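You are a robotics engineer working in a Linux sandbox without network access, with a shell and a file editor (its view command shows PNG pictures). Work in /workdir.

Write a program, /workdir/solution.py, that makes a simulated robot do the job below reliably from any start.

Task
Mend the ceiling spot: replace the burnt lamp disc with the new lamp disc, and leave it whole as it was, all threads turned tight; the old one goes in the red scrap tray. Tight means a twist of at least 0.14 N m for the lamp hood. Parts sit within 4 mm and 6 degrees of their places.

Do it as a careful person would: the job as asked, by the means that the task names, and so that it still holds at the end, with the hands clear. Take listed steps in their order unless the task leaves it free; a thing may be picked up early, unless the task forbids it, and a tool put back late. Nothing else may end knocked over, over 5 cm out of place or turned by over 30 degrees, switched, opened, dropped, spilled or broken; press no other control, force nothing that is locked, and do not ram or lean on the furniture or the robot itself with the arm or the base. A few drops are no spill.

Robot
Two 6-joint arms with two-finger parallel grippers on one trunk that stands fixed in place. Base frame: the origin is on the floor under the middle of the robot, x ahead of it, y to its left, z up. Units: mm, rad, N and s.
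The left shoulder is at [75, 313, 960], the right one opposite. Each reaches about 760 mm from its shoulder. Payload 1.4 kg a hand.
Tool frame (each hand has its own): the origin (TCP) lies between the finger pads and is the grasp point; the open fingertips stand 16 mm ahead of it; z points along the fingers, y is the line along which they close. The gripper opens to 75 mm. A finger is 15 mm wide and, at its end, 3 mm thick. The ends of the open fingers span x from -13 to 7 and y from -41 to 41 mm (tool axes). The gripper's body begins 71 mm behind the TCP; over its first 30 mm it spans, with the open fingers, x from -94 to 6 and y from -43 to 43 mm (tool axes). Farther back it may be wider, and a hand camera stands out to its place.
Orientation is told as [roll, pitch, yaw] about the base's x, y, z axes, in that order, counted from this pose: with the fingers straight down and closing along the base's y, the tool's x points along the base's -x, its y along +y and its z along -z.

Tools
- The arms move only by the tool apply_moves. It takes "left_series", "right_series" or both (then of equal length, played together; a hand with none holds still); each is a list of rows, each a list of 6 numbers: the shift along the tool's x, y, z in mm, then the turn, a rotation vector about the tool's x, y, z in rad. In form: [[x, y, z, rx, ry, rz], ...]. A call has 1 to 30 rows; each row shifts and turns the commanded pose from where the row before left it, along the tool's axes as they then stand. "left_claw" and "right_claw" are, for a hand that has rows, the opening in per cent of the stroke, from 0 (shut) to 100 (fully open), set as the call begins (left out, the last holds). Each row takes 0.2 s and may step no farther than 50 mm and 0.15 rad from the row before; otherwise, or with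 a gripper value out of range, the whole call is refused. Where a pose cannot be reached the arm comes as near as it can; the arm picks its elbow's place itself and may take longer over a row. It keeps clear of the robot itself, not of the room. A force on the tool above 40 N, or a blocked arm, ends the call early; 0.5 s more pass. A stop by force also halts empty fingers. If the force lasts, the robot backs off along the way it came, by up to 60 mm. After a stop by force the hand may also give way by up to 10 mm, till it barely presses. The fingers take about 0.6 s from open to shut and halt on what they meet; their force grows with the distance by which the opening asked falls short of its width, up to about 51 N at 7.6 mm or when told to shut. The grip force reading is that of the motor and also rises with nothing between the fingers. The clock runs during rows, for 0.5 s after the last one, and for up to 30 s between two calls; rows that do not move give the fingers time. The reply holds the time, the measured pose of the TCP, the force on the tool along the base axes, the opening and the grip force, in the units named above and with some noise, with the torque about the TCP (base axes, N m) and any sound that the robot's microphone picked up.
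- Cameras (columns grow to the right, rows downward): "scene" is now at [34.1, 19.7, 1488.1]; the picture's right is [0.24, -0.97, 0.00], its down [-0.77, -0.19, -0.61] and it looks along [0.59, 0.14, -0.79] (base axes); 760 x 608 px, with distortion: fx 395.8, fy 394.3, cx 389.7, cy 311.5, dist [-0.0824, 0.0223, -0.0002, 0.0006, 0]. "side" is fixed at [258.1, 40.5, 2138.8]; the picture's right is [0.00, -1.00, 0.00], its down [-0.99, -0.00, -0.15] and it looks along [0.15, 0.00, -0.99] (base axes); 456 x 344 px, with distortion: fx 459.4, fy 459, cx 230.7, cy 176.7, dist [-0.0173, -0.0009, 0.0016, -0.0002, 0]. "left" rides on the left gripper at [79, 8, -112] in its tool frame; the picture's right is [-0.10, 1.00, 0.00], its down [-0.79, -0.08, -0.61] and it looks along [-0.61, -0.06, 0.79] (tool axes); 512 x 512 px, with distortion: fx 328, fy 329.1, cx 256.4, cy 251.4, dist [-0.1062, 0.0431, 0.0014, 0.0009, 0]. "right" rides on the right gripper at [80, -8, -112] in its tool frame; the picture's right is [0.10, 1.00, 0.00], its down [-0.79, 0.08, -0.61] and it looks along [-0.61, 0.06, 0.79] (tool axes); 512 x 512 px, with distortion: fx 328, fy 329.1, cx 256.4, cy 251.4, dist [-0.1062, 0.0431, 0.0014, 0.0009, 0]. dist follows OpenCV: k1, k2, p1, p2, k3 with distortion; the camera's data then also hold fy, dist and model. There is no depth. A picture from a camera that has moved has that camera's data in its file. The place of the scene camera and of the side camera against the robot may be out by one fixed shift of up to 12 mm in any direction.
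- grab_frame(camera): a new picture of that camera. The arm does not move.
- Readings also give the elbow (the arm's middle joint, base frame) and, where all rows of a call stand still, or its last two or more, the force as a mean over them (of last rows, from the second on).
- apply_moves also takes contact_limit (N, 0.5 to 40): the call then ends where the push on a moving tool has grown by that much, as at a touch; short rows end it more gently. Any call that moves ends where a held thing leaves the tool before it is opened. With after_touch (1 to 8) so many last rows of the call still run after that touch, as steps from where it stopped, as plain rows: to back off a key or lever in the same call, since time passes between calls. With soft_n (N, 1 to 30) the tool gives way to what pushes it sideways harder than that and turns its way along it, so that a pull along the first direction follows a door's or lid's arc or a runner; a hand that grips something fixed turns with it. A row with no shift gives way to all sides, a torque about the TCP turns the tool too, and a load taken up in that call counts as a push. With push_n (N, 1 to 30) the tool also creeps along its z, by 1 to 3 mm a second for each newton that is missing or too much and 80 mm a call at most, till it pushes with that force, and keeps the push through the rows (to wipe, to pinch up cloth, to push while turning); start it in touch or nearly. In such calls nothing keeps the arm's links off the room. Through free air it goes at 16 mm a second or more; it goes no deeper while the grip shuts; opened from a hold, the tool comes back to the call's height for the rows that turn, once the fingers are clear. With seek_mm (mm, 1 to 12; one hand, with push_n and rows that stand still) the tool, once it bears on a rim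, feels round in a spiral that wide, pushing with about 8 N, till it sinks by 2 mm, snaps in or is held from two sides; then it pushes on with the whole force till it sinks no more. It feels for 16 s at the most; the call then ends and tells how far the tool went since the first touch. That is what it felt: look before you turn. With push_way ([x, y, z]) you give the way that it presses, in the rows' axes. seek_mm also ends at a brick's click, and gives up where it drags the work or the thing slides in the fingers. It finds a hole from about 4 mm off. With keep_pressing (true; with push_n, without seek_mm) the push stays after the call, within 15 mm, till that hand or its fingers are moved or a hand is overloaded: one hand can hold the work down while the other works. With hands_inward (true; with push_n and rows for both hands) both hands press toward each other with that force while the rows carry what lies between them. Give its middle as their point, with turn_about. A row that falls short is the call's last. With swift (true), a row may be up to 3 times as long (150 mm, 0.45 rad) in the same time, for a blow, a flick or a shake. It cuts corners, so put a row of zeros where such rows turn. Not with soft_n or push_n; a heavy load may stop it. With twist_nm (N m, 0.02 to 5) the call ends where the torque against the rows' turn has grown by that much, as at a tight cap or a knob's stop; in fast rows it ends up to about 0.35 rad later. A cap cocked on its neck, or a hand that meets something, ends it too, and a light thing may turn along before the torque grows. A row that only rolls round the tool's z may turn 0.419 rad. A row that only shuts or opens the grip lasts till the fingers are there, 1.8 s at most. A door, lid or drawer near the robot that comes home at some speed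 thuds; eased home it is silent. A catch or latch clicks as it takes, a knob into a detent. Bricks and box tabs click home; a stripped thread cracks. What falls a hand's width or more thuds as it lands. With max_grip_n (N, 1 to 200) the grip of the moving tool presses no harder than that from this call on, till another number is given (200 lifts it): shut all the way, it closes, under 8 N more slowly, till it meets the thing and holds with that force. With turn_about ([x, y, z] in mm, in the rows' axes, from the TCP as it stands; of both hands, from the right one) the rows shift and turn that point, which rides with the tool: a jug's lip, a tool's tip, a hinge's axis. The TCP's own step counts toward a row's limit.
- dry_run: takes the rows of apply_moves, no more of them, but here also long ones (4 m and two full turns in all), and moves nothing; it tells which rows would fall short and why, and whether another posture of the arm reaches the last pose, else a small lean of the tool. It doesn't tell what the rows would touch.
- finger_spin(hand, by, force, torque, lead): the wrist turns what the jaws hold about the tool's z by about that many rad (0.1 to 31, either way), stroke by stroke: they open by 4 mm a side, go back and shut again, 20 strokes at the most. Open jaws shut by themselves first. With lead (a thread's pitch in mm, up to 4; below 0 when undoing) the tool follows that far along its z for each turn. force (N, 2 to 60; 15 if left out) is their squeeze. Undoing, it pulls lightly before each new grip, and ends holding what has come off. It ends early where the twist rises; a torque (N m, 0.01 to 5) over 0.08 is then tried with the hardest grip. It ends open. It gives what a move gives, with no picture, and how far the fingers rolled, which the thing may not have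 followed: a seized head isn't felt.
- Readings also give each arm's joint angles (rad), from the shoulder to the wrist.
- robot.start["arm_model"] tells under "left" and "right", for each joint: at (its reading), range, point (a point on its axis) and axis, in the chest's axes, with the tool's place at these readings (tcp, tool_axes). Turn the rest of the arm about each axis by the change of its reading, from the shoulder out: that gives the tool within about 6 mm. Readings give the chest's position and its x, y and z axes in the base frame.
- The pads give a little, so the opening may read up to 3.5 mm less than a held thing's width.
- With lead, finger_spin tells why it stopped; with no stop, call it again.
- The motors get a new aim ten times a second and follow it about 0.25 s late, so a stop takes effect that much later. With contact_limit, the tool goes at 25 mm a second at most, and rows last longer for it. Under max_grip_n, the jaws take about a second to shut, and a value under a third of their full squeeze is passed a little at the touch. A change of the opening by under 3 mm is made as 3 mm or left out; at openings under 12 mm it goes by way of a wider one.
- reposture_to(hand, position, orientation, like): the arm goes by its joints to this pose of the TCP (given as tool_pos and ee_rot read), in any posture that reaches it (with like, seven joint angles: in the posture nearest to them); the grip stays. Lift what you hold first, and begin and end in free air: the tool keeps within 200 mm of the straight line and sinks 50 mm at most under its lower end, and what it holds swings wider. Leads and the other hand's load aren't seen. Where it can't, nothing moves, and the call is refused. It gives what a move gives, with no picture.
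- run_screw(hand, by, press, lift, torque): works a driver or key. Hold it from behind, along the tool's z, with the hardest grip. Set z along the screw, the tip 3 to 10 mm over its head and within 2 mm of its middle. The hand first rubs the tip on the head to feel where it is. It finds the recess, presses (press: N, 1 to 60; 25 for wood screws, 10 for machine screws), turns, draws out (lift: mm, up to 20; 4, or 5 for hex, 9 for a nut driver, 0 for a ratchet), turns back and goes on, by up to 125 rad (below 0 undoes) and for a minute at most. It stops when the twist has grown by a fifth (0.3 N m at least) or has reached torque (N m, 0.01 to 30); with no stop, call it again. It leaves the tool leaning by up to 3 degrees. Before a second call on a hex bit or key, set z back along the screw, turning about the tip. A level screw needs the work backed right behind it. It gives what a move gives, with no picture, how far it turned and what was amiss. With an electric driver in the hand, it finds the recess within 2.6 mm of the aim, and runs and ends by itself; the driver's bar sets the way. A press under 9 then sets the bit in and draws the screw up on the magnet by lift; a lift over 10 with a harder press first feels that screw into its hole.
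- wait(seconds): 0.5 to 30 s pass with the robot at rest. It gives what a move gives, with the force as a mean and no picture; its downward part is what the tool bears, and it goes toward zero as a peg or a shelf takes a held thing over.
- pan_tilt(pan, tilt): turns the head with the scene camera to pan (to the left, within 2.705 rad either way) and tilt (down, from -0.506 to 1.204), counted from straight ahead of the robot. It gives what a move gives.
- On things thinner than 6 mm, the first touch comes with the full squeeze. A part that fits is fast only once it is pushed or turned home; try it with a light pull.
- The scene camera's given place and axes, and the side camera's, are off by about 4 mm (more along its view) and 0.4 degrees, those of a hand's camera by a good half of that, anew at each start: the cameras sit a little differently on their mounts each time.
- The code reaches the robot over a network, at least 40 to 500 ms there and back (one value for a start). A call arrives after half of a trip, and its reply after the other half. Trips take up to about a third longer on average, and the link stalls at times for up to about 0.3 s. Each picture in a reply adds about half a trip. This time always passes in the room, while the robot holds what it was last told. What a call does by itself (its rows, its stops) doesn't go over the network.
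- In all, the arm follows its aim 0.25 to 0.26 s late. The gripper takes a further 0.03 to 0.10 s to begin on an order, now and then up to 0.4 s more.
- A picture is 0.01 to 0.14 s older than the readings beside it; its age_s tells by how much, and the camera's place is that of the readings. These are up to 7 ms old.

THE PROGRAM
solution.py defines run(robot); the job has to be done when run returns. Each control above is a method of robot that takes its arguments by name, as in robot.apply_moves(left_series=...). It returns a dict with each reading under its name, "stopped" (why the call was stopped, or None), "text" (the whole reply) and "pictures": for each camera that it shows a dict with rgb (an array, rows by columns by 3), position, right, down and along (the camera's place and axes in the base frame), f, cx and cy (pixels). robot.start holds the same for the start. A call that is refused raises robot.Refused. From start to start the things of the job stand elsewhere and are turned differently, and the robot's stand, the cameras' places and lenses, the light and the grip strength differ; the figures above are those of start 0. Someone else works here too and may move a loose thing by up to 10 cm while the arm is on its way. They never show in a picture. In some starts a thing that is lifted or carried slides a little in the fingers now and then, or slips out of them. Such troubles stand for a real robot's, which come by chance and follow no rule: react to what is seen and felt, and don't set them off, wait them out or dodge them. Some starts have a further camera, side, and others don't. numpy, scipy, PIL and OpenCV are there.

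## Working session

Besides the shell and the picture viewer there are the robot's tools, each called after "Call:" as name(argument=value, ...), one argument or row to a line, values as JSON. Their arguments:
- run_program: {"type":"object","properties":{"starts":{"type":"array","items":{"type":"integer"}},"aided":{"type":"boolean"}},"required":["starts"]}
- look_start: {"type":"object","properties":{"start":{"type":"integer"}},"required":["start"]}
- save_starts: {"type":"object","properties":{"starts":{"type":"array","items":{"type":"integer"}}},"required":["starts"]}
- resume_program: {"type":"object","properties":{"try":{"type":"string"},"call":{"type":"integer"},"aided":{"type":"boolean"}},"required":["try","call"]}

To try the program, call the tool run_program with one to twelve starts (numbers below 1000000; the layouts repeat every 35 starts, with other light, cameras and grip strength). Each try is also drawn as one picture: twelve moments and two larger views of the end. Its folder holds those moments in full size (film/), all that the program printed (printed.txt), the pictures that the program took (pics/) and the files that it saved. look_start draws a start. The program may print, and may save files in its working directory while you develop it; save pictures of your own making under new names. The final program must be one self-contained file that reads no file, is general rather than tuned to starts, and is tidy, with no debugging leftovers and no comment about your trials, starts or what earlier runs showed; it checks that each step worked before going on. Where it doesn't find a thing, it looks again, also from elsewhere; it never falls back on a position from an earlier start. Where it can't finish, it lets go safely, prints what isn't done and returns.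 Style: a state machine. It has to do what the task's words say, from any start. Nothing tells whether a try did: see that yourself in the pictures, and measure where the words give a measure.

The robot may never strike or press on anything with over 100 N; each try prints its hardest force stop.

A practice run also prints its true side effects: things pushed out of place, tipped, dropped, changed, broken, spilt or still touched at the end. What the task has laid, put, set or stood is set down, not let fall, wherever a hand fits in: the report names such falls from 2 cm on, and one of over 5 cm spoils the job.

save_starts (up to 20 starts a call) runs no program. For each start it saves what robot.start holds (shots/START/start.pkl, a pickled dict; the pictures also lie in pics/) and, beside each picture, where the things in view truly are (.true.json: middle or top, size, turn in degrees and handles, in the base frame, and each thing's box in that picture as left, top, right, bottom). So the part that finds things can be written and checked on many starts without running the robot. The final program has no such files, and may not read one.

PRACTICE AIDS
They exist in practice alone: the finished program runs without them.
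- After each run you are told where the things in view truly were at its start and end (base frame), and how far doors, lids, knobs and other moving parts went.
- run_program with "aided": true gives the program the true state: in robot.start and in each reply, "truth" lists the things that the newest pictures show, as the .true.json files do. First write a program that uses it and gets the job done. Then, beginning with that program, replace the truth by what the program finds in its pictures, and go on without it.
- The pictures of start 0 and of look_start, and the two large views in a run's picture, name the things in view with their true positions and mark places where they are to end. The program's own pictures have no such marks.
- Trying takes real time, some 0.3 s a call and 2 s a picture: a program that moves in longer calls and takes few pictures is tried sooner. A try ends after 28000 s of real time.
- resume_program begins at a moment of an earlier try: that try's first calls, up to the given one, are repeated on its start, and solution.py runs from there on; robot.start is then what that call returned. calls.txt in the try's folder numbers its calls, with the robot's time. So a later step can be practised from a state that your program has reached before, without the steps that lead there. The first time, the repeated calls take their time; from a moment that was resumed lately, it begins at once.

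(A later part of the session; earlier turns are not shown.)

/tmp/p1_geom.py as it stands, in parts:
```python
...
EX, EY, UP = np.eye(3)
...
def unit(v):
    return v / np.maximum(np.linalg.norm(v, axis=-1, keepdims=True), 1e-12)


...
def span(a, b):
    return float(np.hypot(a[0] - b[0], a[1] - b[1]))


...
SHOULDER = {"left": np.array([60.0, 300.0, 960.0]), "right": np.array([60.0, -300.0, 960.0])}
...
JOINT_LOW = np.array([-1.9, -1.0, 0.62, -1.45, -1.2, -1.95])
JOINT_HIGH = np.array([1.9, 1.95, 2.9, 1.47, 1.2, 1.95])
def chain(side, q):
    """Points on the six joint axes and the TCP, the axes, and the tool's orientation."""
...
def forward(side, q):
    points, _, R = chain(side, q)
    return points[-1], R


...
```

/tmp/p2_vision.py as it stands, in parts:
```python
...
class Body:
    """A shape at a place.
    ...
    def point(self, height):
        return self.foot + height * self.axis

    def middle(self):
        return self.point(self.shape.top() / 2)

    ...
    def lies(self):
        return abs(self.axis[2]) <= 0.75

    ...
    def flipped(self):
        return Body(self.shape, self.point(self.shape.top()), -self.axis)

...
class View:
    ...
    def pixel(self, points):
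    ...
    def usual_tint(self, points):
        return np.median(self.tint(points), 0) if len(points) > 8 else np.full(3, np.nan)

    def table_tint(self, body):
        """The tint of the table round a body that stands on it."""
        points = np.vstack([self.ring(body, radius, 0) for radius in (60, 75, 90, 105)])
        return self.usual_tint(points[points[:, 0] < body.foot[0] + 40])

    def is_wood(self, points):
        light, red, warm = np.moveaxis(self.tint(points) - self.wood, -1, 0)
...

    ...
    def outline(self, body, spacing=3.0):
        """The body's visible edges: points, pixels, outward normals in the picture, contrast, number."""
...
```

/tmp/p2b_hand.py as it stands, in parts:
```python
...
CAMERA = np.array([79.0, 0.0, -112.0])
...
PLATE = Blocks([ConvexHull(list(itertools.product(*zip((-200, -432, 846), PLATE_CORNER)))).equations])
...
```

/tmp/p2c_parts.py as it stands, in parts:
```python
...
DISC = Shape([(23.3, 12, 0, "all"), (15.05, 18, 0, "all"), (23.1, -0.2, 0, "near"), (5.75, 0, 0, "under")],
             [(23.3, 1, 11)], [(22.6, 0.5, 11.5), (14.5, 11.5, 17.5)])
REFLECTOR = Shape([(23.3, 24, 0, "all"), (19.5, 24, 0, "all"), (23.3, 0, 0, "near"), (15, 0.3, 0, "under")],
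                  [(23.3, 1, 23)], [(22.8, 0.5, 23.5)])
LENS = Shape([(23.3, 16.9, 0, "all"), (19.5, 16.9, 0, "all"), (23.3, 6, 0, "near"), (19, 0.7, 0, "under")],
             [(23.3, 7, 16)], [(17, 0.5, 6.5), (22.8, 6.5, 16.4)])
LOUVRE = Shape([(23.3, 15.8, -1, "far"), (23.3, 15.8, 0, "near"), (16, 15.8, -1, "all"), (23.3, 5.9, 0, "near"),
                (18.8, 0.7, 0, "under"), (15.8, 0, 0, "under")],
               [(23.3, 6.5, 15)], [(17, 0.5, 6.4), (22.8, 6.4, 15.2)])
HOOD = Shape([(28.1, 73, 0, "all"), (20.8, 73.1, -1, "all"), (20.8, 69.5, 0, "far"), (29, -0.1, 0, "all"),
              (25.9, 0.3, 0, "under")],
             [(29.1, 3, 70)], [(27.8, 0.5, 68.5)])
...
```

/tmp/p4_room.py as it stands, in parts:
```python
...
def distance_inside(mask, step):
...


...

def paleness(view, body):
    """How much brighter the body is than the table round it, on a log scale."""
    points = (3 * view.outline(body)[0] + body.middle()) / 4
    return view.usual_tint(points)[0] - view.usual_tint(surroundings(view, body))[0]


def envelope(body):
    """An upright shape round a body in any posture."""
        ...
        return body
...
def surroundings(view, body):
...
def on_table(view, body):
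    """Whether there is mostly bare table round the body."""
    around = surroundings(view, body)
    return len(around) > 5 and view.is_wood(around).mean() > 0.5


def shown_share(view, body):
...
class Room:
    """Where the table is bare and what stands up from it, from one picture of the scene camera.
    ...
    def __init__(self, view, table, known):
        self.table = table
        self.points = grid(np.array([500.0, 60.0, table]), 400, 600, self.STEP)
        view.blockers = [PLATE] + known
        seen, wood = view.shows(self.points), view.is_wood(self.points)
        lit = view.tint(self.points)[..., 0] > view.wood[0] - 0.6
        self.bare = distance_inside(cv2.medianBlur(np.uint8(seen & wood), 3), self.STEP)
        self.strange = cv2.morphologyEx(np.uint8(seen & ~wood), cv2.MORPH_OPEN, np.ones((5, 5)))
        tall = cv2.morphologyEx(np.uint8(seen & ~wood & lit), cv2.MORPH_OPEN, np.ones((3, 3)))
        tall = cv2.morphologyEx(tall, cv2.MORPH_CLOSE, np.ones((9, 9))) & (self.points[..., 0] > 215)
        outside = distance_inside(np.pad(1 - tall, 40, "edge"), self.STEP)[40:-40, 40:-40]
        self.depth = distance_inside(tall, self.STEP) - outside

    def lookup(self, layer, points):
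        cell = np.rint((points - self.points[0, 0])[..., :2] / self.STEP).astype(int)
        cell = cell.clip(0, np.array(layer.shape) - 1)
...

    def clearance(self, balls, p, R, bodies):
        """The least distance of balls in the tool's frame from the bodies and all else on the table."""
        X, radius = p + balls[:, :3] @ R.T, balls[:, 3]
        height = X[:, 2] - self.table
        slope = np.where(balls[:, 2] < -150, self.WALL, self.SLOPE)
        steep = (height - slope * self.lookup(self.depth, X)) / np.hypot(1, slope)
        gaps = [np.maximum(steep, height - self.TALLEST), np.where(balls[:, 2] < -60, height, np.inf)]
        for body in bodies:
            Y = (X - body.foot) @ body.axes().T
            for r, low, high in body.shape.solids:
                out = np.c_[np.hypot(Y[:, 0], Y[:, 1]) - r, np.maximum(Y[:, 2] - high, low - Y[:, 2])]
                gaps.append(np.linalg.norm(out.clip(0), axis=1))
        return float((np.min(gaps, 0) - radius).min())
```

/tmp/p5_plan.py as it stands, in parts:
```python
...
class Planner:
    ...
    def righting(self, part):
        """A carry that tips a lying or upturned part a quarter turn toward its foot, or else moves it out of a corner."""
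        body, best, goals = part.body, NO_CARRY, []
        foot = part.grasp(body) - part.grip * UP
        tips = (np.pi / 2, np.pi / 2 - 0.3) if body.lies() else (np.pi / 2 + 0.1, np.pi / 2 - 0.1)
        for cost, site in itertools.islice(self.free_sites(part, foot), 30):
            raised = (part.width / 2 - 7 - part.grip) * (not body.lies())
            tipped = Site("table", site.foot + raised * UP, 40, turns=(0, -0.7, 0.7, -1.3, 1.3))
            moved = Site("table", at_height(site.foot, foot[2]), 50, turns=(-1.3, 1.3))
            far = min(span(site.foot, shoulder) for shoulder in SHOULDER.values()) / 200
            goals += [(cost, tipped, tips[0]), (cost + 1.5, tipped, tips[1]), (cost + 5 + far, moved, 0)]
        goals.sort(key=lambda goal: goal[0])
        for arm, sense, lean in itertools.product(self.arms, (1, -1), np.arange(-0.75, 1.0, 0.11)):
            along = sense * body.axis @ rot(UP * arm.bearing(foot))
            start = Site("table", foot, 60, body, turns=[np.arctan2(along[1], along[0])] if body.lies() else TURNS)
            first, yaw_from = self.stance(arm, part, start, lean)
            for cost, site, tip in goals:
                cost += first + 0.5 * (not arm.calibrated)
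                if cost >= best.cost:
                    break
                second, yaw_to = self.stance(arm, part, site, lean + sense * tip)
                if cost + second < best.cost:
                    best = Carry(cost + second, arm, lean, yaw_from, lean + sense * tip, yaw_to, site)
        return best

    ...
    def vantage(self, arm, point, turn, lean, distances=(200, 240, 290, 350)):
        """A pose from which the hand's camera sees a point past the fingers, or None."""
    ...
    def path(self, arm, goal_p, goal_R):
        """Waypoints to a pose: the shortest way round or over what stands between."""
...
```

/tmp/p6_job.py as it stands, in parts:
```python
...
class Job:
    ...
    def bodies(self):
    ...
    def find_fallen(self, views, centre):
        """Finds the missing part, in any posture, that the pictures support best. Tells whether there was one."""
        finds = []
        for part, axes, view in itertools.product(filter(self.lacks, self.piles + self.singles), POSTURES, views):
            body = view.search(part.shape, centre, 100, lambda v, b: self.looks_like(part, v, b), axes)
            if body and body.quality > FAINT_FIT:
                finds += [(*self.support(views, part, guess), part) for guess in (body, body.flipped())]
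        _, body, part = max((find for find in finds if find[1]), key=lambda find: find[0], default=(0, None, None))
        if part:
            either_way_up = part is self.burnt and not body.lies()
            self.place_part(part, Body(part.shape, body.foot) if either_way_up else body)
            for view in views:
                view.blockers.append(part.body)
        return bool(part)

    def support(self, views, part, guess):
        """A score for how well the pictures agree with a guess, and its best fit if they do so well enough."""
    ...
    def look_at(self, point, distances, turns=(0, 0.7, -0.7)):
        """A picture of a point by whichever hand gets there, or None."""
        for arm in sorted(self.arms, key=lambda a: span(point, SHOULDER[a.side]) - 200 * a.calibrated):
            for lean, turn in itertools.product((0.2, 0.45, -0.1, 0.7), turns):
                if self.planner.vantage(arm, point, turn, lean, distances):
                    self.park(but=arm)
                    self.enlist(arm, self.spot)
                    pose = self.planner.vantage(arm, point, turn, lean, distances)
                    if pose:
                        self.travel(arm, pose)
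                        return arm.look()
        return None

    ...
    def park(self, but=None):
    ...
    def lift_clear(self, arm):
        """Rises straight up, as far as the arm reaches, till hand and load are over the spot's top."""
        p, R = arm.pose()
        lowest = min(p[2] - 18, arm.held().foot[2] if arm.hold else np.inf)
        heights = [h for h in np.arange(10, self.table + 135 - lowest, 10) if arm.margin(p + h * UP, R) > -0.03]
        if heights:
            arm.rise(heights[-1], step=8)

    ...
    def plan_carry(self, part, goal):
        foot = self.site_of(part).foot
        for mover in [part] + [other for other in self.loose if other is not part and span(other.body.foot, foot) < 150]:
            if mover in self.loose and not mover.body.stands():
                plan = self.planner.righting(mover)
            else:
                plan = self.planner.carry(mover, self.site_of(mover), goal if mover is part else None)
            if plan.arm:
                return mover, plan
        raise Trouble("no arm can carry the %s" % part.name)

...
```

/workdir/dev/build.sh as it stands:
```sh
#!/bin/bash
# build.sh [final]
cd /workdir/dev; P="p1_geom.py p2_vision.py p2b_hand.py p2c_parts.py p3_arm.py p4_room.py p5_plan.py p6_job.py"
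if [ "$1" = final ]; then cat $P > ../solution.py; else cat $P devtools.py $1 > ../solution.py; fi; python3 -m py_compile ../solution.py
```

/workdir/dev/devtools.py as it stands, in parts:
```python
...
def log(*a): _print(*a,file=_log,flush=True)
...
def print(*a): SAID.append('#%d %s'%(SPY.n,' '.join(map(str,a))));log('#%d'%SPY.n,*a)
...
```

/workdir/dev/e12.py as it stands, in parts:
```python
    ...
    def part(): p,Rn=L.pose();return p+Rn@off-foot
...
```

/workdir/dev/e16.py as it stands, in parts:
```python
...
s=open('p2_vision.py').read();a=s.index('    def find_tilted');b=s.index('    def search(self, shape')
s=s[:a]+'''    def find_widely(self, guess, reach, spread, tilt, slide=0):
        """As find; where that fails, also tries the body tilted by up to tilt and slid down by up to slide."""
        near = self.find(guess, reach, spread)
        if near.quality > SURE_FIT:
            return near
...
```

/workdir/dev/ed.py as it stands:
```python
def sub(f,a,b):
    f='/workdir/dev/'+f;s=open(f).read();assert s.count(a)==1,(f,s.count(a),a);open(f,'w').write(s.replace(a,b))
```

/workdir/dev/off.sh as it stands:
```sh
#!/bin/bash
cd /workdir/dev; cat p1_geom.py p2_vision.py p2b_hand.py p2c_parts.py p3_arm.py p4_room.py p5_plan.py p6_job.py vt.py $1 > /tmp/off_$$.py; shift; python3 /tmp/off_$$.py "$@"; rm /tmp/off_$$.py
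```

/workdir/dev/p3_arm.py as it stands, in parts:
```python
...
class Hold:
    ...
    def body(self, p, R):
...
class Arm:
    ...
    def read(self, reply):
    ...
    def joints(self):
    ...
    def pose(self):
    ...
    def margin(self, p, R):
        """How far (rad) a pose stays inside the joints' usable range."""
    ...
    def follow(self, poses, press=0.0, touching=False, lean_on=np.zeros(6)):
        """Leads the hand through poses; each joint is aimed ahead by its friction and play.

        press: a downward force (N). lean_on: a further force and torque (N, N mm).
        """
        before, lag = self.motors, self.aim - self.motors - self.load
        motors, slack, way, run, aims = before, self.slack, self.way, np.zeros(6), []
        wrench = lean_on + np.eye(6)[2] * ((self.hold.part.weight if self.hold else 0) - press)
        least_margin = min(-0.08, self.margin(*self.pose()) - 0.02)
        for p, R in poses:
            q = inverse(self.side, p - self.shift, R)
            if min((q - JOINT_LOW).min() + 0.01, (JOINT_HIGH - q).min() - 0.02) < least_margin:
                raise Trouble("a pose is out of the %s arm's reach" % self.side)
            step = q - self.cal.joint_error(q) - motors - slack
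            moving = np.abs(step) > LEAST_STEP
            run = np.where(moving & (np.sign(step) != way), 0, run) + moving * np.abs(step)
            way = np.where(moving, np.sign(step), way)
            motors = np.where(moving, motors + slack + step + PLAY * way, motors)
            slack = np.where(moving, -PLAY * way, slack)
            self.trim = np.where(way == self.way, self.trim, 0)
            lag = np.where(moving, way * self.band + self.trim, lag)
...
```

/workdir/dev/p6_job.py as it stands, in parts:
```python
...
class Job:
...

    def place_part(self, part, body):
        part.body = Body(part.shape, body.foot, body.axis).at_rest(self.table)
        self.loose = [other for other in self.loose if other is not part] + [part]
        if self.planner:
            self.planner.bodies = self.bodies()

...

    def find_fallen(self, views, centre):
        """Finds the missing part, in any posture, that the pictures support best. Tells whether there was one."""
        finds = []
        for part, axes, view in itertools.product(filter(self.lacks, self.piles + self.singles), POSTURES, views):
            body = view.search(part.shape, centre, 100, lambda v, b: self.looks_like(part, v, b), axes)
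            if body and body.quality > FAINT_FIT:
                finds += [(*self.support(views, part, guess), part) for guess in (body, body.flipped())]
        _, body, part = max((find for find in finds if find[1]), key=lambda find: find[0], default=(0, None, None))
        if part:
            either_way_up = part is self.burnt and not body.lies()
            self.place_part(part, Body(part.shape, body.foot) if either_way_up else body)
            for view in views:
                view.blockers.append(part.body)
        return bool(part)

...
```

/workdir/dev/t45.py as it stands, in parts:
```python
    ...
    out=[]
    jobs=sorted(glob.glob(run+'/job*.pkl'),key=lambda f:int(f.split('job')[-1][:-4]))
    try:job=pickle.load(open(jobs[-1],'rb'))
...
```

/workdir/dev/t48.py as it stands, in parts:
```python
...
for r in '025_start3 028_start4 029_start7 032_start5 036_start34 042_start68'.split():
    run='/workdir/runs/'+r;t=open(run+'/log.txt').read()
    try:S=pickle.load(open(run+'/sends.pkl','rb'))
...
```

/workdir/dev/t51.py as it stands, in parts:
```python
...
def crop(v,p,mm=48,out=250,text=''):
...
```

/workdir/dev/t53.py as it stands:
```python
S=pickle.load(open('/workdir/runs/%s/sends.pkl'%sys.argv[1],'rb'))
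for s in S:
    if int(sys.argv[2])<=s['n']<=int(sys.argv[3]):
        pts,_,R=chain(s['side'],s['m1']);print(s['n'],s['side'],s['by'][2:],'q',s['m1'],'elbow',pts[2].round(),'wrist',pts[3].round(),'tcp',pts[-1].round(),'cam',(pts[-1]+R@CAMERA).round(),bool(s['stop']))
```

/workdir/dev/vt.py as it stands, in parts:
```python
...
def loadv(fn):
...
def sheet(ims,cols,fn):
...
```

```bash
cd /workdir/dev; python3 - <<'E'
from ed import sub
sub('p3_arm.py','''        least_margin = min(-0.08, self.margin(*self.pose()) - 0.02)
''','''        low = np.minimum(JOINT_LOW - 0.09, self.joints() - 0.02)
        high = np.maximum(JOINT_HIGH + 0.06, self.joints() + 0.02)
''')
sub('p3_arm.py','''            if min((q - JOINT_LOW).min() + 0.01, (JOINT_HIGH - q).min() - 0.02) < least_margin:
''','''            if (q < low).any() or (q > high).any():
''')
E
cat > t58.py <<'E'
import re,warnings;warnings.simplefilter('ignore')
SH={'hood':HOOD,'new d':DISC,'burnt':DISC,'refle':REFLECTOR,'lens':LENS,'louvr':LOUVRE}
j=None
rows=[]
for d in sorted(glob.glob('/workdir/runs/04[3-8]_*')):
    L=open(d+'/log.txt').read().split('\n')
    for i,l in enumerate(L):
        if 'find_fallen' in l and 'True' in l and 'place_part' in L[i-1]:
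            m=re.match(r'\s*place_part (\d+) \((.*?) B\[(.*?)\] ax\[(.*?)\] q([\d.]+).*?None ?(\w*)',L[i-1]);n=int(m[1]);name=m[2]
            foot=np.array(m[3].split(),float);ax=np.array(m[4].split(),float)/100
            az=np.sqrt(max(0,1-ax@ax))*(-1 if m[6]=='INV' else 1)*(m[6]!='LIES');axis=unit(np.r_[ax,az])
            jobs=sorted(glob.glob(d+'/job*.pkl'),key=lambda f:abs(int(f.split('job')[-1][:-4])-n))
            j=pickle.load(open(jobs[0],'rb'));part=next(p for p in j.piles+j.singles if '+'.join(x.name[:5] for x in p.pieces)==name)
            b=Body(part.shape,foot,axis)
            vs=sorted((f for f in glob.glob(d+'/v*.pkl') if int(f.split('/v')[-1][:-4])<=n),key=lambda f:int(f.split('/v')[-1][:-4]))[-2:]
            out=[];tr=[]
            for f in vs:
                v=loadv(f);v.blockers.append(PLATE);arm=min(j.arms,key=lambda a:span(v.eye,SHOULDER[a.side])+1000*(a.wood is None));v.wood=arm.wood;v.deepest_shade=-2.2
                v.blockers+=[j.spot];around=surroundings(v,b);e=envelope(b)
                inner=(3*v.outline(b)[0]+b.middle())/4;mid=(v.outline(b)[0]+b.middle())/2
                out.append('n%2d w%.2f in%.2f mid%.2f sh%.2f pale%5.2f'%(len(around),v.is_wood(around).mean() if len(around) else 0,v.is_wood(inner).mean(),v.is_wood(mid).mean(),shown_share(v,b),paleness(v,b)))
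                tr+=v.truth or []
            near=sorted((np.linalg.norm(np.array(t.get('centre',t.get('top')))-b.middle()),t['name'][-9:],t.get('tilt',0)) for t in tr if 'centre' in t and 'lamp' in t['name'] or 'refl' in t['name'] or 'lens' in t['name'] or 'louvre' in t['name'])[:1]
            print(d[-11:].replace('_start','/'),n,'%-17s'%name,'%-4s'%m[6],b.middle()[:2].round(),m[5],' | '.join(out),['%.0f %s %d'%x for x in near])
E
./off.sh t58.py
```

```text
044/86 23 hood                   [357. 221.] 0.72 n20 w1.00 in0.36 mid0.24 sh0.69 pale 0.43 | n20 w1.00 in0.23 mid0.20 sh0.78 pale-0.58 ['10 lamp hood 90']
044/86 51 hood                   [277. 319.] 0.83 n24 w0.75 in0.17 mid0.00 sh1.00 pale 0.39 | n23 w0.83 in0.00 mid0.00 sh1.00 pale 0.63 ['13 lamp hood 90']
044/86 83 hood                   [328. 252.] 0.69 n23 w0.96 in0.54 mid0.41 sh0.89 pale-0.02 | n25 w1.00 in0.67 mid0.61 sh0.58 pale 0.17 []
044/86 116 hood                   [302.  66.] 0.71 n23 w0.91 in0.18 mid0.00 sh0.75 pale 0.62 | n18 w1.00 in0.23 mid0.00 sh0.81 pale 0.57 ['13 lamp hood 90']
044/86 146 hood                   [276. 182.] 0.80 n17 w1.00 in0.95 mid0.97 sh0.00 pale-0.67 | n24 w1.00 in0.70 mid0.73 sh1.00 pale-0.77 ['10 lamp hood 0']
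045/91 11 lens                   [344. 244.] 0.79 n27 w0.81 in0.34 mid0.12 sh1.00 pale 0.44 | n27 w0.48 in0.55 mid0.42 sh1.00 pale 0.20 ['19 sted lens 180']
045/91 11 louvr                  [283. 241.] 0.79 n20 w0.80 in0.13 mid0.00 sh0.61 pale-0.74 | n22 w0.91 in0.06 mid0.03 sh0.72 pale-0.41 ['6 louvre 0']
045/91 11 refle                  [372. 202.] 0.81 n18 w0.72 in0.48 mid0.45 sh0.00 pale-0.34 | n16 w0.62 in0.56 mid0.61 sh0.28 pale 0.13 ['25 reflector 180']
045/91 40 louvr                  [285. 240.] 0.68 n30 w0.93 in0.38 mid0.20 sh1.00 pale-0.33 | n30 w0.80 in0.38 mid0.15 sh1.00 pale-0.73 ['22 louvre 0']
045/91 44 lens                   [276. 408.] 0.79 n31 w0.87 in0.00 mid0.00 sh1.00 pale 0.33 | n31 w0.87 in0.00 mid0.00 sh1.00 pale 0.24 ['10 sted lens 0']
045/91 73 refle                  [259. 320.] 0.77 n24 w0.92 in0.36 mid0.00 sh1.00 pale-0.31 | n25 w0.88 in0.26 mid0.32 sh1.00 pale-0.28 ['8 reflector 90']
045/91 100 louvr                  [426. 249.] 0.69 n24 w0.79 in0.34 mid0.22 sh0.67 pale-0.50 | n28 w0.75 in0.05 mid0.00 sh1.00 pale-0.31 ['21 louvre 0']
046/91 11 refle             INV  [373. 203.] 0.85 n28 w0.71 in0.15 mid0.34 sh1.00 pale 0.63 | n26 w0.73 in0.45 mid0.59 sh0.81 pale 0.06 ['5 reflector 180']
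046/91 11 lens              INV  [346. 241.] 0.83 n36 w0.64 in0.00 mid0.00 sh1.00 pale 0.73 | n27 w0.67 in0.00 mid0.00 sh1.00 pale 0.96 ['5 sted lens 180']
046/91 15 louvr                  [283. 241.] 0.88 n36 w0.89 in0.00 mid0.00 sh1.00 pale-0.65 | n36 w0.64 in0.00 mid0.01 sh1.00 pale-0.45 ['6 louvre 0']
046/91 50 refle             LIES [291. 381.] 0.85 n24 w0.92 in0.15 mid0.00 sh1.00 pale-0.02 | n24 w1.00 in0.40 mid0.29 sh1.00 pale-0.65 ['10 reflector 90']
046/91 90 lens                   [281. 106.] 0.88 n28 w0.96 in0.00 mid0.00 sh1.00 pale 0.63 | n26 w0.92 in0.00 mid0.00 sh0.89 pale 0.51 ['7 sted lens 0']
046/91 115 refle                  [243. 330.] 0.92 n16 w0.81 in0.53 mid0.44 sh1.00 pale-0.66 | n22 w0.86 in0.50 mid0.42 sh1.00 pale-0.84 ['8 reflector 0']
047/30 15 refle             LIES [483. -20.] 0.97 n21 w0.90 in0.00 mid0.00 sh1.00 pale 0.25 | n14 w0.79 in0.15 mid0.00 sh0.36 pale 0.42 ['6 reflector 90']
047/30 23 louvr             INV  [518.  87.] 0.86 n25 w1.00 in0.16 mid0.00 sh1.00 pale-1.23 | n26 w0.85 in0.13 mid0.00 sh1.00 pale-1.35 ['7 louvre 180']
047/30 43 new d             LIES [ 177. -117.] 0.64 n 4 w1.00 in0.25 mid0.15 sh0.36 pale  nan | n24 w1.00 in1.00 mid1.00 sh0.86 pale 0.88 ['218 lamp hood 0']
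047/30 218 refle             INV  [ 563. -232.] 0.94 n25 w1.00 in0.43 mid0.59 sh1.00 pale-0.04 | n24 w1.00 in0.46 mid0.65 sh0.78 pale-0.35 ['6 reflector 180']
047/30 223 lens              INV  [457.  39.] 0.87 n21 w0.71 in0.03 mid0.00 sh1.00 pale 0.92 | n22 w0.59 in0.00 mid0.00 sh1.00 pale 1.55 ['4 sted lens 180']
047/30 247 louvr             LIES [255. 256.] 0.80 n24 w0.62 in0.45 mid0.58 sh1.00 pale-1.89 | n14 w0.93 in0.57 mid0.50 sh1.00 pale-1.32 ['6 louvre 90']
48/100 207 burnt                  [461. -39.] 0.00 n36 w0.94 in0.62 mid0.32 sh1.00 pale-0.49 | n36 w0.92 in0.72 mid0.61 sh1.00 pale-1.07 ['8 lamp disc 0']
48/100 276 new d                  [284. 260.] 0.79 n36 w0.58 in0.00 mid0.00 sh1.00 pale 0.73 | n36 w0.64 in0.01 mid0.00 sh1.00 pale 0.51 ['5 lamp disc 0']
48/101 183 new d                  [336. 192.] 0.75 n29 w0.93 in0.15 mid0.00 sh1.00 pale 0.79 | n29 w0.90 in0.14 mid0.00 sh1.00 pale 0.85 ['5 lamp disc 0']
48/101 283 hood                   [435. 267.] 0.82 n26 w1.00 in0.55 mid0.77 sh0.00 pale-0.43 | n25 w1.00 in0.72 mid0.69 sh1.00 pale-0.30 ['3 lamp hood 0']
48/102 122 hood              LIES [474.  77.] 0.85 n24 w0.96 in0.34 mid0.00 sh0.72 pale-0.07 | n17 w1.00 in0.53 mid0.57 sh0.33 pale 0.44 ['9 lamp hood 90']
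48/102 155 hood                   [517. -45.] 0.82 n25 w1.00 in0.19 mid0.05 sh0.78 pale-0.04 | n16 w1.00 in0.35 mid0.02 sh0.33 pale-0.26 ['10 lamp hood 0']
48/102 228 refle+lens+louvr       [498. 101.] 0.72 n19 w1.00 in0.35 mid0.29 sh1.00 pale-1.06 | n22 w1.00 in0.30 mid0.21 sh1.00 pale-0.43 ['10 sted lens 0']
48/102 278 burnt                  [618. 239.] 0.00 n22 w0.50 in0.70 mid0.53 sh0.69 pale 0.28 | n23 w0.78 in0.14 mid0.26 sh1.00 pale 0.15 ['24 lamp disc 180']
48/103 293 refle+lens+louvr       [256.  50.] 0.63 n26 w0.58 in0.16 mid0.02 sh1.00 pale-0.27 | n26 w0.73 in0.10 mid0.00 sh1.00 pale-0.59 ['15 sted lens 0']
048/92 122 hood                   [316. 221.] 0.80 n26 w1.00 in0.86 mid0.85 sh0.00 pale-0.58 | n25 w1.00 in0.70 mid0.74 sh1.00 pale-0.51 ['8 lamp hood 0']
048/93 138 hood              INV  [347. 134.] 0.77 n22 w0.82 in0.64 mid0.69 sh1.00 pale-1.04 | n16 w1.00 in0.21 mid0.13 sh0.86 pale 0.86 ['13 lamp hood 180']
048/93 167 hood              LIES [281. 324.] 0.82 n23 w0.83 in0.19 mid0.16 sh1.00 pale 0.45 | n24 w0.71 in0.06 mid0.00 sh1.00 pale 0.30 ['14 lamp hood 90']
048/93 210 hood                   [322. 190.] 0.77 n26 w1.00 in0.84 mid0.32 sh0.00 pale-0.50 | n25 w0.68 in0.76 mid0.76 sh1.00 pale-0.55 ['12 lamp hood 0']
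048/93 322 new d             INV  [389.  -6.] 0.89 n20 w1.00 in0.14 mid0.00 sh1.00 pale 0.85 | n22 w1.00 in0.09 mid0.00 sh0.56 pale 0.86 ['15 lamp disc 180']
048/93 357 new d             LIES [287. 355.] 0.72 n24 w1.00 in0.39 mid0.27 sh1.00 pale-0.16 | n24 w0.88 in0.34 mid0.23 sh1.00 pale-0.32 ['15 lamp disc 90']
048/93 385 new d                  [245. 438.] 0.78 n31 w0.74 in0.03 mid0.07 sh1.00 pale 0.40 | n36 w0.92 in0.00 mid0.08 sh1.00 pale 0.58 ['17 lamp disc 0']
048/94 223 hood              LIES [412.  70.] 0.86 n 7 w1.00 in0.38 mid0.10 sh0.00 pale  nan | n21 w1.00 in0.17 mid0.00 sh1.00 pale 0.27 ['15 lamp hood 91']
048/94 223 lens+louvr        INV  [323.  98.] 0.63 n23 w1.00 in0.09 mid0.00 sh0.83 pale 0.79 | n26 w1.00 in0.00 mid0.00 sh1.00 pale 0.74 ['14 lamp disc 0']
048/94 252 new d             LIES [ 178. -122.] 0.74 n 4 w1.00 in0.00 mid0.00 sh0.42 pale  nan | n24 w0.67 in1.00 mid0.99 sh0.94 pale 0.87 ['271 lamp disc 0']
048/94 261 refle             LIES [637. 149.] 0.73 n25 w0.56 in0.00 mid0.00 sh1.00 pale 0.72 | n12 w0.83 in0.00 mid0.00 sh0.36 pale 0.52 ['174 lamp base 0']
048/94 289 hood                   [362. -37.] 0.86 n25 w1.00 in0.55 mid0.51 sh1.00 pale-0.20 | n26 w1.00 in0.86 mid0.79 sh0.00 pale-0.60 []
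048/94 327 refle                  [427.  72.] 0.76 n16 w0.94 in0.14 mid0.00 sh1.00 pale 0.98 | n22 w0.77 in0.14 mid0.00 sh1.00 pale 0.91 []
048/95 141 hood              LIES [505. 198.] 0.79 n23 w0.39 in0.02 mid0.01 sh1.00 pale 0.17 | n17 w0.94 in0.13 mid0.16 sh0.58 pale 0.06 ['19 lamp hood 90']
048/95 170 hood                   [298. 242.] 0.78 n25 w0.92 in0.71 mid0.49 sh0.00 pale-0.63 | n25 w0.64 in0.40 mid0.37 sh1.00 pale-0.71 ['19 lamp hood 0']
048/95 263 new d                  [400. 151.] 0.84 n36 w0.92 in0.00 mid0.00 sh1.00 pale 0.77 | n28 w0.00 in0.11 mid0.00 sh1.00 pale 0.62 ['20 lamp disc 0']
048/95 318 refle+lens+louvr       [498. 186.] 0.91 n26 w0.92 in0.17 mid0.02 sh1.00 pale-0.78 | n26 w0.92 in0.20 mid0.12 sh1.00 pale-1.31 ['18 sted lens 0']
048/96 135 refle                  [401. 165.] 0.97 n15 w1.00 in0.37 mid0.39 sh0.61 pale-0.34 | n10 w1.00 in0.17 mid0.21 sh0.69 pale-0.23 ['21 reflector 0']
048/96 135 lens                   [314. 141.] 0.83 n23 w1.00 in0.00 mid0.00 sh0.44 pale 0.33 | n19 w0.89 in0.00 mid0.00 sh0.81 pale 0.93 ['20 sted lens 0']
048/96 242 refle                  [429. 196.] 0.90 n27 w0.96 in0.38 mid0.50 sh1.00 pale-0.25 | n27 w0.93 in0.57 mid0.54 sh1.00 pale-1.01 ['19 reflector 0']
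048/96 291 louvr             LIES [ 176. -133.] 0.79 n 4 w0.00 in0.25 mid0.08 sh0.42 pale  nan | n23 w0.91 in1.00 mid1.00 sh1.00 pale-0.15 ['215 lamp hood 0']
048/97 231 new d             LIES [231. 111.] 0.72 n24 w0.96 in0.96 mid0.99 sh0.58 pale-0.06 | n10 w0.80 in0.98 mid0.97 sh0.83 pale-0.76 ['123 lamp base 0']
048/97 307 new d             LIES [233. 107.] 0.71 n24 w1.00 in0.95 mid0.90 sh0.56 pale-0.11 | n10 w0.90 in0.92 mid0.99 sh0.92 pale-0.59 ['121 lamp base 0']
048/99 213 new d                  [346. 166.] 0.69 n32 w1.00 in0.05 mid0.04 sh0.83 pale 0.62 | n28 w0.96 in0.00 mid0.00 sh1.00 pale 0.79 ['13 lamp disc 0']
048/99 266 refle                  [426. 115.] 0.93 n26 w0.73 in0.22 mid0.28 sh1.00 pale-0.14 | n27 w0.93 in0.23 mid0.36 sh0.83 pale-0.14 ['9 reflector 0']
048/99 266 lens+louvr             [413. 181.] 0.74 n16 w1.00 in0.13 mid0.08 sh1.00 pale-1.13 | n21 w1.00 in0.23 mid0.17 sh1.00 pale-0.57 ['8 louvre 0']
```

```bash
cd /workdir/dev; cat > t59.py <<'E'
exec(open('t51.py').read())
ims=[]
for run,n,p in (('047_start30',43,(177,-117,763)),('048_start94',252,(178,-122,763)),('048_start94',261,(637,149,768)),('048_start97',231,(231,111,763)),('048_start94',223,(323,98,760)),('048_start94',327,(427,72,755))):
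    vs=sorted((f for f in glob.glob('/workdir/runs/'+run+'/v*.pkl') if int(f.split('/v')[-1][:-4])<=n),key=lambda f:int(f.split('/v')[-1][:-4]))[-2:]
    ims+=[crop(loadv(f),np.array(p,float),80,text=run[-2:]) for f in vs]
sheet(ims,6,'/tmp/s.png')
E
./off.sh t59.py
```

```text
(no output)
```

View /tmp/s.png

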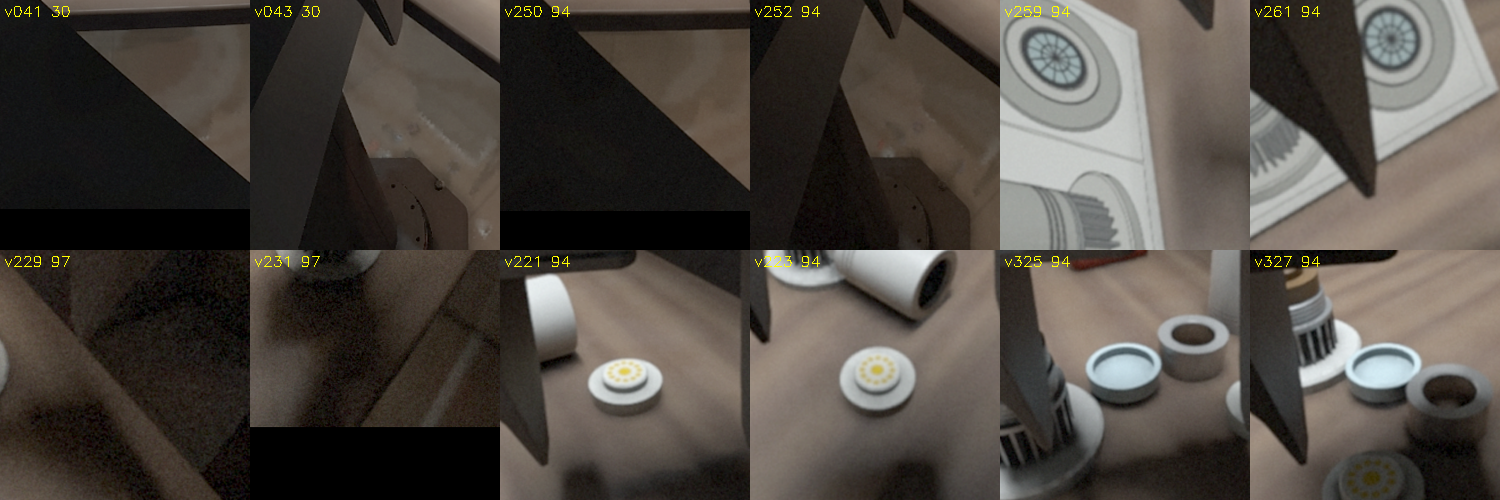

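```bash
cd /workdir/dev; python3 - <<'E'
from ed import sub
sub('p4_room.py','''def paleness(view, body):
    """How much brighter the body is than the table round it, on a log scale."""
    points = (3 * view.outline(body)[0] + body.middle()) / 4
    return view.usual_tint(points)[0] - view.usual_tint(surroundings(view, body))[0]
''','''def interior(view, body):
    return (3 * view.outline(body)[0] + body.middle()) / 4


def paleness(view, body):
    """How much brighter the body is than the table round it, on a log scale."""
    return view.usual_tint(interior(view, body))[0] - view.usual_tint(surroundings(view, body))[0]
''')
sub('p4_room.py','''    """Whether there is mostly bare table round the body."""
    around = surroundings(view, body)
    return len(around) > 5 and view.is_wood(around).mean() > 0.5
''','''    """Whether there is mostly bare table round the body; a lying one must also stand out from it."""
    around = surroundings(view, body)
    if len(around) <= 5 or body.lies() and view.is_wood(interior(view, body)).mean() > 0.8:
        return False
    return view.is_wood(around).mean() > (0.65 if body.lies() else 0.5)
''')
sub('p6_job.py','''                finds += [(*self.support(views, part, guess), part) for guess in (body, body.flipped())]
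''','''                guesses = [body] + [body.flipped()] * (body.lies() or len(part.pieces) == 1)
                finds += [(*self.support(views, part, guess), part) for guess in guesses]
''')
sub('p6_job.py','''        heights = [h for h in np.arange(10, self.table + 135 - lowest, 10) if arm.margin(p + h * UP, R) > -0.03]
''','''        least = min(-0.03, arm.margin(p, R) - 0.01)
        heights = [h for h in np.arange(10, self.table + 135 - lowest, 10) if arm.margin(p + h * UP, R) > least]
''')
E
ls ../runs/048_start97/ | grep -v "^v\|^job\|^h" ; grep -n "leant" ../runs/048_start97/log.txt | cut -c1-300; ./off.sh t53.py 048_start97 141 147
cat > t60.py <<'E'
import os
a=loadv('/workdir/runs/048_start97/'+sorted(f for f in os.listdir('/workdir/runs/048_start97') if f.startswith('h0'))[0])
im=a.rgb[...,::-1].copy()
S=pickle.load(open('/workdir/runs/048_start97/sends.pkl','rb'))
for s in S:
    if s['n'] in(144,146):
        pts,_,R=chain(s['side'],s['m1'])
        for p in list(pts[2:])+[pts[-1]+R@CAMERA]:
            cv2.circle(im,tuple(int(x) for x in a.pixel(p)),4,(0,255,0) if s['n']==144 else (255,0,255),-1)
b=loadv('/workdir/runs/048_start97/v145.pkl').rgb[::-1,::-1,::-1] if os.path.exists('/workdir/runs/048_start97/v145.pkl') else np.zeros((512,512,3),'uint8')
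cv2.imwrite('/tmp/s.png',np.hstack([im,cv2.resize(b,(608,608))]))
print([(t['name'],t.get('centre',t.get('top')),t.get('size')) for t in a.truth])
E
./off.sh t60.py
```

```text
calls.txt
film
film.png
log.txt
pics
printed.txt
sends.pkl
solution.py
162:  ! 144 apply_moves ['the right forearm leant on something, up to 28 N']
172:  ! 146 apply_moves ['the right forearm leant on something, up to 23 N']
142 right ['move', 'travel'] q [0.18 1.06 0.8  1.02 0.03 0.25] elbow [ 307. -256. 1089.] wrist [ 555. -212. 1075.] tcp [ 572. -203.  831.] cam [ 468. -198.  920.] False
144 right ['move', 'travel'] q [ 0.1   1.04  0.7   1.28 -0.17 -0.76] elbow [ 307. -275. 1093.] wrist [ 557. -249. 1110.] tcp [ 553. -253.  865.] cam [ 492. -331.  959.] False
146 right ['move', 'park'] q [-0.02 -0.22  1.91  1.24 -0.02  0.01] elbow [  24. -299. 1218.] wrist [ 274. -305. 1246.] tcp [ 278. -302. 1002.] cam [ 179. -301. 1096.] False
147 left ['move', 'travel'] q [-0.33 -0.31  2.54  0.74  0.13  0.71] elbow [   3.  319. 1211.] wrist [ 221.  246. 1109.] tcp [231. 249. 864.] cam [180. 336. 956.] False
[('spot lamp base', [350.0, 130.0, 769.0], [90.0, 90.0, 58.0]), ('new lamp disc', [274.0, 330.0, 749.0], [47.0, 47.0, 18.0]), ('frosted lens', [350.0, 130.0, 830.0], [47.0, 47.0, 17.0]), ('louvre', [350.0, 130.0, 841.0], [47.0, 47.0, 16.0]), ('lamp hood', [350.0, 130.0, 817.0], [58.0, 58.0, 73.0]), ('red scrap tray', [419.0, 260.0, 744.0], [110.0, 80.0]), ('scrap tray', [419.0, 260.0, 751.0], [120.0, 90.0, 22.0]), ('leaflet', [581.0, 388.0, 873.0], [420.0, 193.0, 265.0]), ('vent cap', [-21.0, 601.0, 748.0], [22.0, 22.0, 16.0])]
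```

View /tmp/s.png

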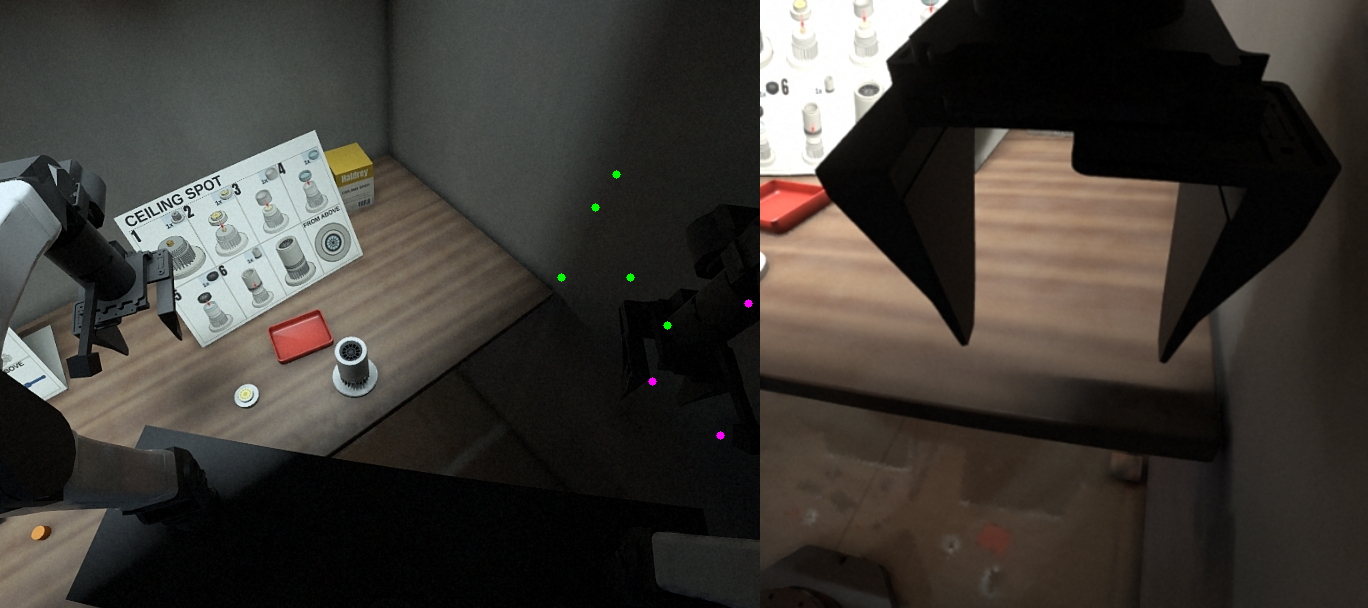

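```bash
cd /workdir/dev; cat > t61.py <<'E'
import re
for d in sorted(glob.glob('/workdir/runs/04[128]_*')):
    try:S=pickle.load(open(d+'/sends.pkl','rb'))
    except Exception:continue
    P=np.array([forward(s['side'],s['m1'])[0] for s in S if 'calibrate' in s['by'] or 'g' in s['by'][3:] and s['by'][2]=='travel'] or [np.zeros(3)])
    A=np.array([np.r_[chain(s['side'],s['m1'])[0][3]] for s in S])
    print(d[-7:],len(P),'x max %.0f'%P[:,0].max(),'wrist x max %.0f y %.0f..%.0f'%(A[:,0].max(),A[:,1].min(),A[:,1].max()),end=' || ')
E
./off.sh t61.py; python3 - <<'E'
import pickle,numpy as np,sys
sys.modules["<run_path>"]=sys.modules["__main__"]
S=pickle.load(open('/workdir/runs/048_start92/sends.pkl','rb'));print([s['by'] for s in S[:8]])
E
```

```text
tart116 18 x max 333 wrist x max 526 y -303..403 || start57 18 x max 340 wrist x max 451 y -301..401 || start58 16 x max 506 wrist x max 513 y -308..402 || start59 16 x max 462 wrist x max 469 y -302..402 || start60 16 x max 508 wrist x max 563 y -300..404 || start61 18 x max 410 wrist x max 471 y -301..401 || start62 9 x max 348 wrist x max 492 y -300..402 || start63 9 x max 448 wrist x max 474 y -300..404 || start64 9 x max 410 wrist x max 459 y -299..403 || start65 9 x max 505 wrist x max 521 y -300..403 || start66 9 x max 482 wrist x max 500 y -302..403 || start81 18 x max 332 wrist x max 530 y -303..402 || start67 9 x max 528 wrist x max 526 y -302..401 || start68 18 x max 379 wrist x max 443 y -300..404 || start69 18 x max 346 wrist x max 486 y -301..402 || start70 16 x max 473 wrist x max 493 y -313..404 || start71 9 x max 353 wrist x max 489 y -302..403 || start72 9 x max 439 wrist x max 498 y -301..402 || start73 9 x max 491 wrist x max 507 y -300..403 || start74 18 x max 457 wrist x max 522 y -302..402 || start75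 9 x max 396 wrist x max 442 y -301..404 || start76 18 x max 393 wrist x max 498 y -300..403 || start77 15 x max 533 wrist x max 526 y -304..402 || start78 9 x max 417 wrist x max 480 y -300..422 || tart100 1 x max 0 wrist x max 522 y -304..402 || tart101 1 x max 0 wrist x max 497 y -301..404 || tart102 1 x max 0 wrist x max 582 y -301..402 || tart103 1 x max 0 wrist x max 433 y -301..403 || start92 1 x max 0 wrist x max 454 y -301..402 || start93 1 x max 0 wrist x max 514 y -312..545 || start94 1 x max 0 wrist x max 516 y -300..405 || start95 1 x max 0 wrist x max 551 y -299..461 || start96 1 x max 0 wrist x max 520 y -300..402 || start97 1 x max 0 wrist x max 557 y -305..404 || start98 1 x max 0 wrist x max 483 y -301..404 || start99 1 x max 0 wrist x max 459 y -300..404 || [['send', 'follow', 'move', 'park'], ['send', 'follow', 'move', 'park'], ['send', 'follow', 'move', 'travel'], ['send', 'follow', 'move', 'travel'], ['send', 'follow', 'move', 'travel'], ['send', 'follow', 'move', 'travel'], ['send', 'follow', 'move', 'travel'], ['send', 'follow', 'move', 'travel']]
```

```bash
cd /workdir/dev; python3 - <<'E'
from ed import sub
sub('p4_room.py','''        self.depth = distance_inside(tall, self.STEP) - outside
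''','''        self.depth = distance_inside(tall, self.STEP) - outside
        hull = cv2.convexHull(cv2.findNonZero(np.uint8(self.bare >= min(8, self.bare.max()))))
        self.inland = distance_inside(cv2.fillConvexPoly(np.zeros_like(tall), hull, 1), self.STEP)
''')
sub('p4_room.py','''    def clearance(self, balls, p, R, bodies):
''','''    def clear_of_walls(self, point):
        """Whether a point is near the robot or well over the table; what lies beyond the table is not mapped."""
        return point[0] < 400 or self.lookup(self.inland, point) > 60

    def clearance(self, balls, p, R, bodies):
''')
sub('p6_job.py','''        for arm in sorted(self.arms, key=lambda a: span(point, SHOULDER[a.side]) - 200 * a.calibrated):
            for lean, turn in itertools.product((0.2, 0.45, -0.1, 0.7), turns):
                if self.planner.vantage(arm, point, turn, lean, distances):
                    self.park(but=arm)
''','''        for arm in sorted(self.arms, key=lambda a: span(point, SHOULDER[a.side]) - 200 * a.calibrated):
            for lean, turn in itertools.product((0.2, 0.45, -0.1, 0.7), turns):
                pose = self.planner.vantage(arm, point, turn, lean, distances)
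                if pose and self.planner.room.clear_of_walls(pose[0]):
                    self.park(but=arm)
''')
E
cat > t62.py <<'E'
import os
ims=[]
for r in ('048_start97','048_start94','048_start96','048_start95'):
    d='/workdir/runs/'+r+'/';j=pickle.load(open(sorted(glob.glob(d+'job*.pkl'),key=lambda f:int(f.split('job')[-1][:-4]))[1],'rb'))
    v=loadv(sorted(glob.glob(d+'h*.pkl'))[0]);v.blockers=[PLATE];v.wood=v.table_tint(j.spot);room=Room(v,j.table,j.bodies())
    im=np.dstack([(room.bare>0)*120,(room.inland>60)*120,(room.depth>0)*200]).astype('uint8')[::-1,::-1];ims.append(cv2.resize(im,None,fx=1.3,fy=1.3))
    print(room.clear_of_walls(np.array([553,-253,865.])),room.clear_of_walls(np.array([553,53,865.])))
sheet(ims,4,'/tmp/s.png')
E
./off.sh t62.py
```

```text
False True
False True
False True
True True/tmp/off_12399.py:2098: DeprecationWarning: Pickle, copy, and deepcopy support will be removed from itertools in Python 3.14.
  d='/workdir/runs/'+r+'/';j=pickle.load(open(sorted(glob.glob(d+'job*.pkl'),key=lambda f:int(f.split('job')[-1][:-4]))[1],'rb'))
```

View /tmp/s.png

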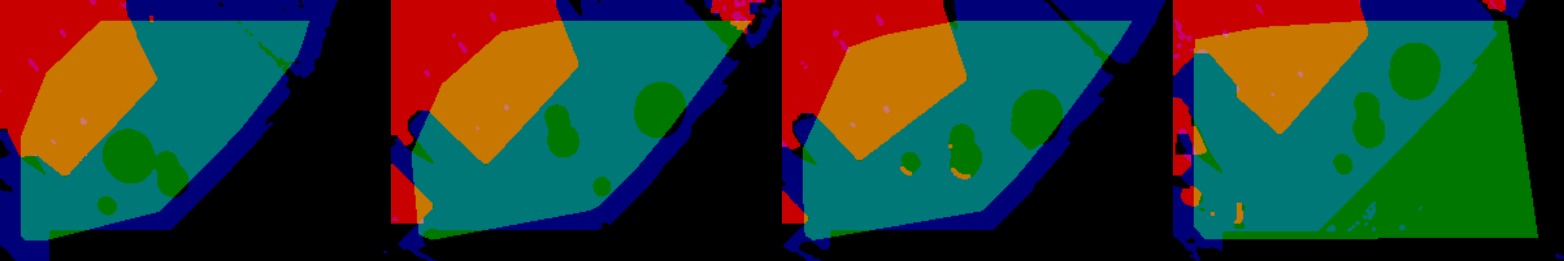

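```bash
cd /workdir/dev; python3 - <<'E'
from ed import sub
sub('p4_room.py','min(8, self.bare.max())','min(24, self.bare.max())')
sub('p4_room.py','self.lookup(self.inland, point) > 60','self.lookup(self.inland, point) > 45')
E
sed -i 's/inland>60/inland>45/' t62.py; ./off.sh t62.py 2>/dev/null; ./build.sh final; awk 'length>120{print FILENAME":"FNR": "length}' p*.py; python3 -m pyflakes ../solution.py 2>&1 | head; head -30 p1_geom.py
python3 - <<'E'
import ast,re
s=open('/workdir/solution.py').read();t=ast.parse(s)
names=[n.name for n in ast.walk(t) if isinstance(n,(ast.FunctionDef,ast.ClassDef))]+[x.id for n in t.body if isinstance(n,ast.Assign) for tt in n.targets for x in ast.walk(tt) if isinstance(x,ast.Name)]
print([n for n in set(names) if len(re.findall(r'\b'+n+r'\b',s))<2])
attrs=set(re.findall(r'self\.(\w+)',s));print([a for a in attrs if len(re.findall(r'\.'+a+r'\b',s))<2 and 'def '+a not in s])
E
```

```text
False True
False True
False True
False True
p5_plan.py:100: 122
p6_job.py:609: 121
python3.13: No module named pyflakes
"""Mends the ceiling spot: hood and optics off, burnt disc to the tray, new disc in, optics and hood back on.

The scene camera finds the parts and the free table. Each hand's camera first calibrates its arm, and then
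guides and checks every grip and placing. Job, at the end of the file, is the state machine.
Units are mm, rad, N and N m; places are in the robot's base frame.
"""

import itertools
from collections import namedtuple

import cv2
import numpy as np
from scipy.spatial import ConvexHull

# ---------------------------------------------------------------- geometry

EX, EY, UP = np.eye(3)
DOWN = np.diag([-1.0, 1.0, -1.0])


def unit(v):
    return v / np.maximum(np.linalg.norm(v, axis=-1, keepdims=True), 1e-12)


def rot(v):
    return cv2.Rodrigues(np.array(v, float))[0]


def rotvec(R):
    sine = np.array([R[2, 1] - R[1, 2], R[0, 2] - R[2, 0], R[1, 0] - R[0, 1]]) / 2
['__add__']
['SLOPE', 'TALLEST', 'WALL']
```

```bash
cd /workdir/dev; python3 - <<'E'
from ed import sub
sub('p5_plan.py','"""A carry that tips a lying or upturned part a quarter turn toward its foot, or else moves it out of a corner."""','"""A carry that tips a fallen part a quarter turn toward its foot, or else moves it out of a corner."""')
sub('p6_job.py','''        for mover in [part] + [other for other in self.loose if other is not part and span(other.body.foot, foot) < 150]:
''','''        neighbours = [other for other in self.loose if other is not part and span(other.body.foot, foot) < 150]
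        for mover in [part] + neighbours:
''')
E
./build.sh final; awk 'length>120' ../solution.py | wc -l; grep -n "SLOPE\|TALLEST\|WALL" ../solution.py; grep -n "#" ../solution.py | grep -v "# ---" | head; md5sum ../solution.py
```

```text
0
980:    STEP, SLOPE, WALL, TALLEST = 4.0, 2.2, 12.0, 285.0
1019:        slope = np.where(balls[:, 2] < -150, self.WALL, self.SLOPE)
1021:        gaps = [np.maximum(steep, height - self.TALLEST), np.where(balls[:, 2] < -60, height, np.inf)]
1976a5a5ff4a57e1c9e4f10ff28f561d  ../solution.py
```

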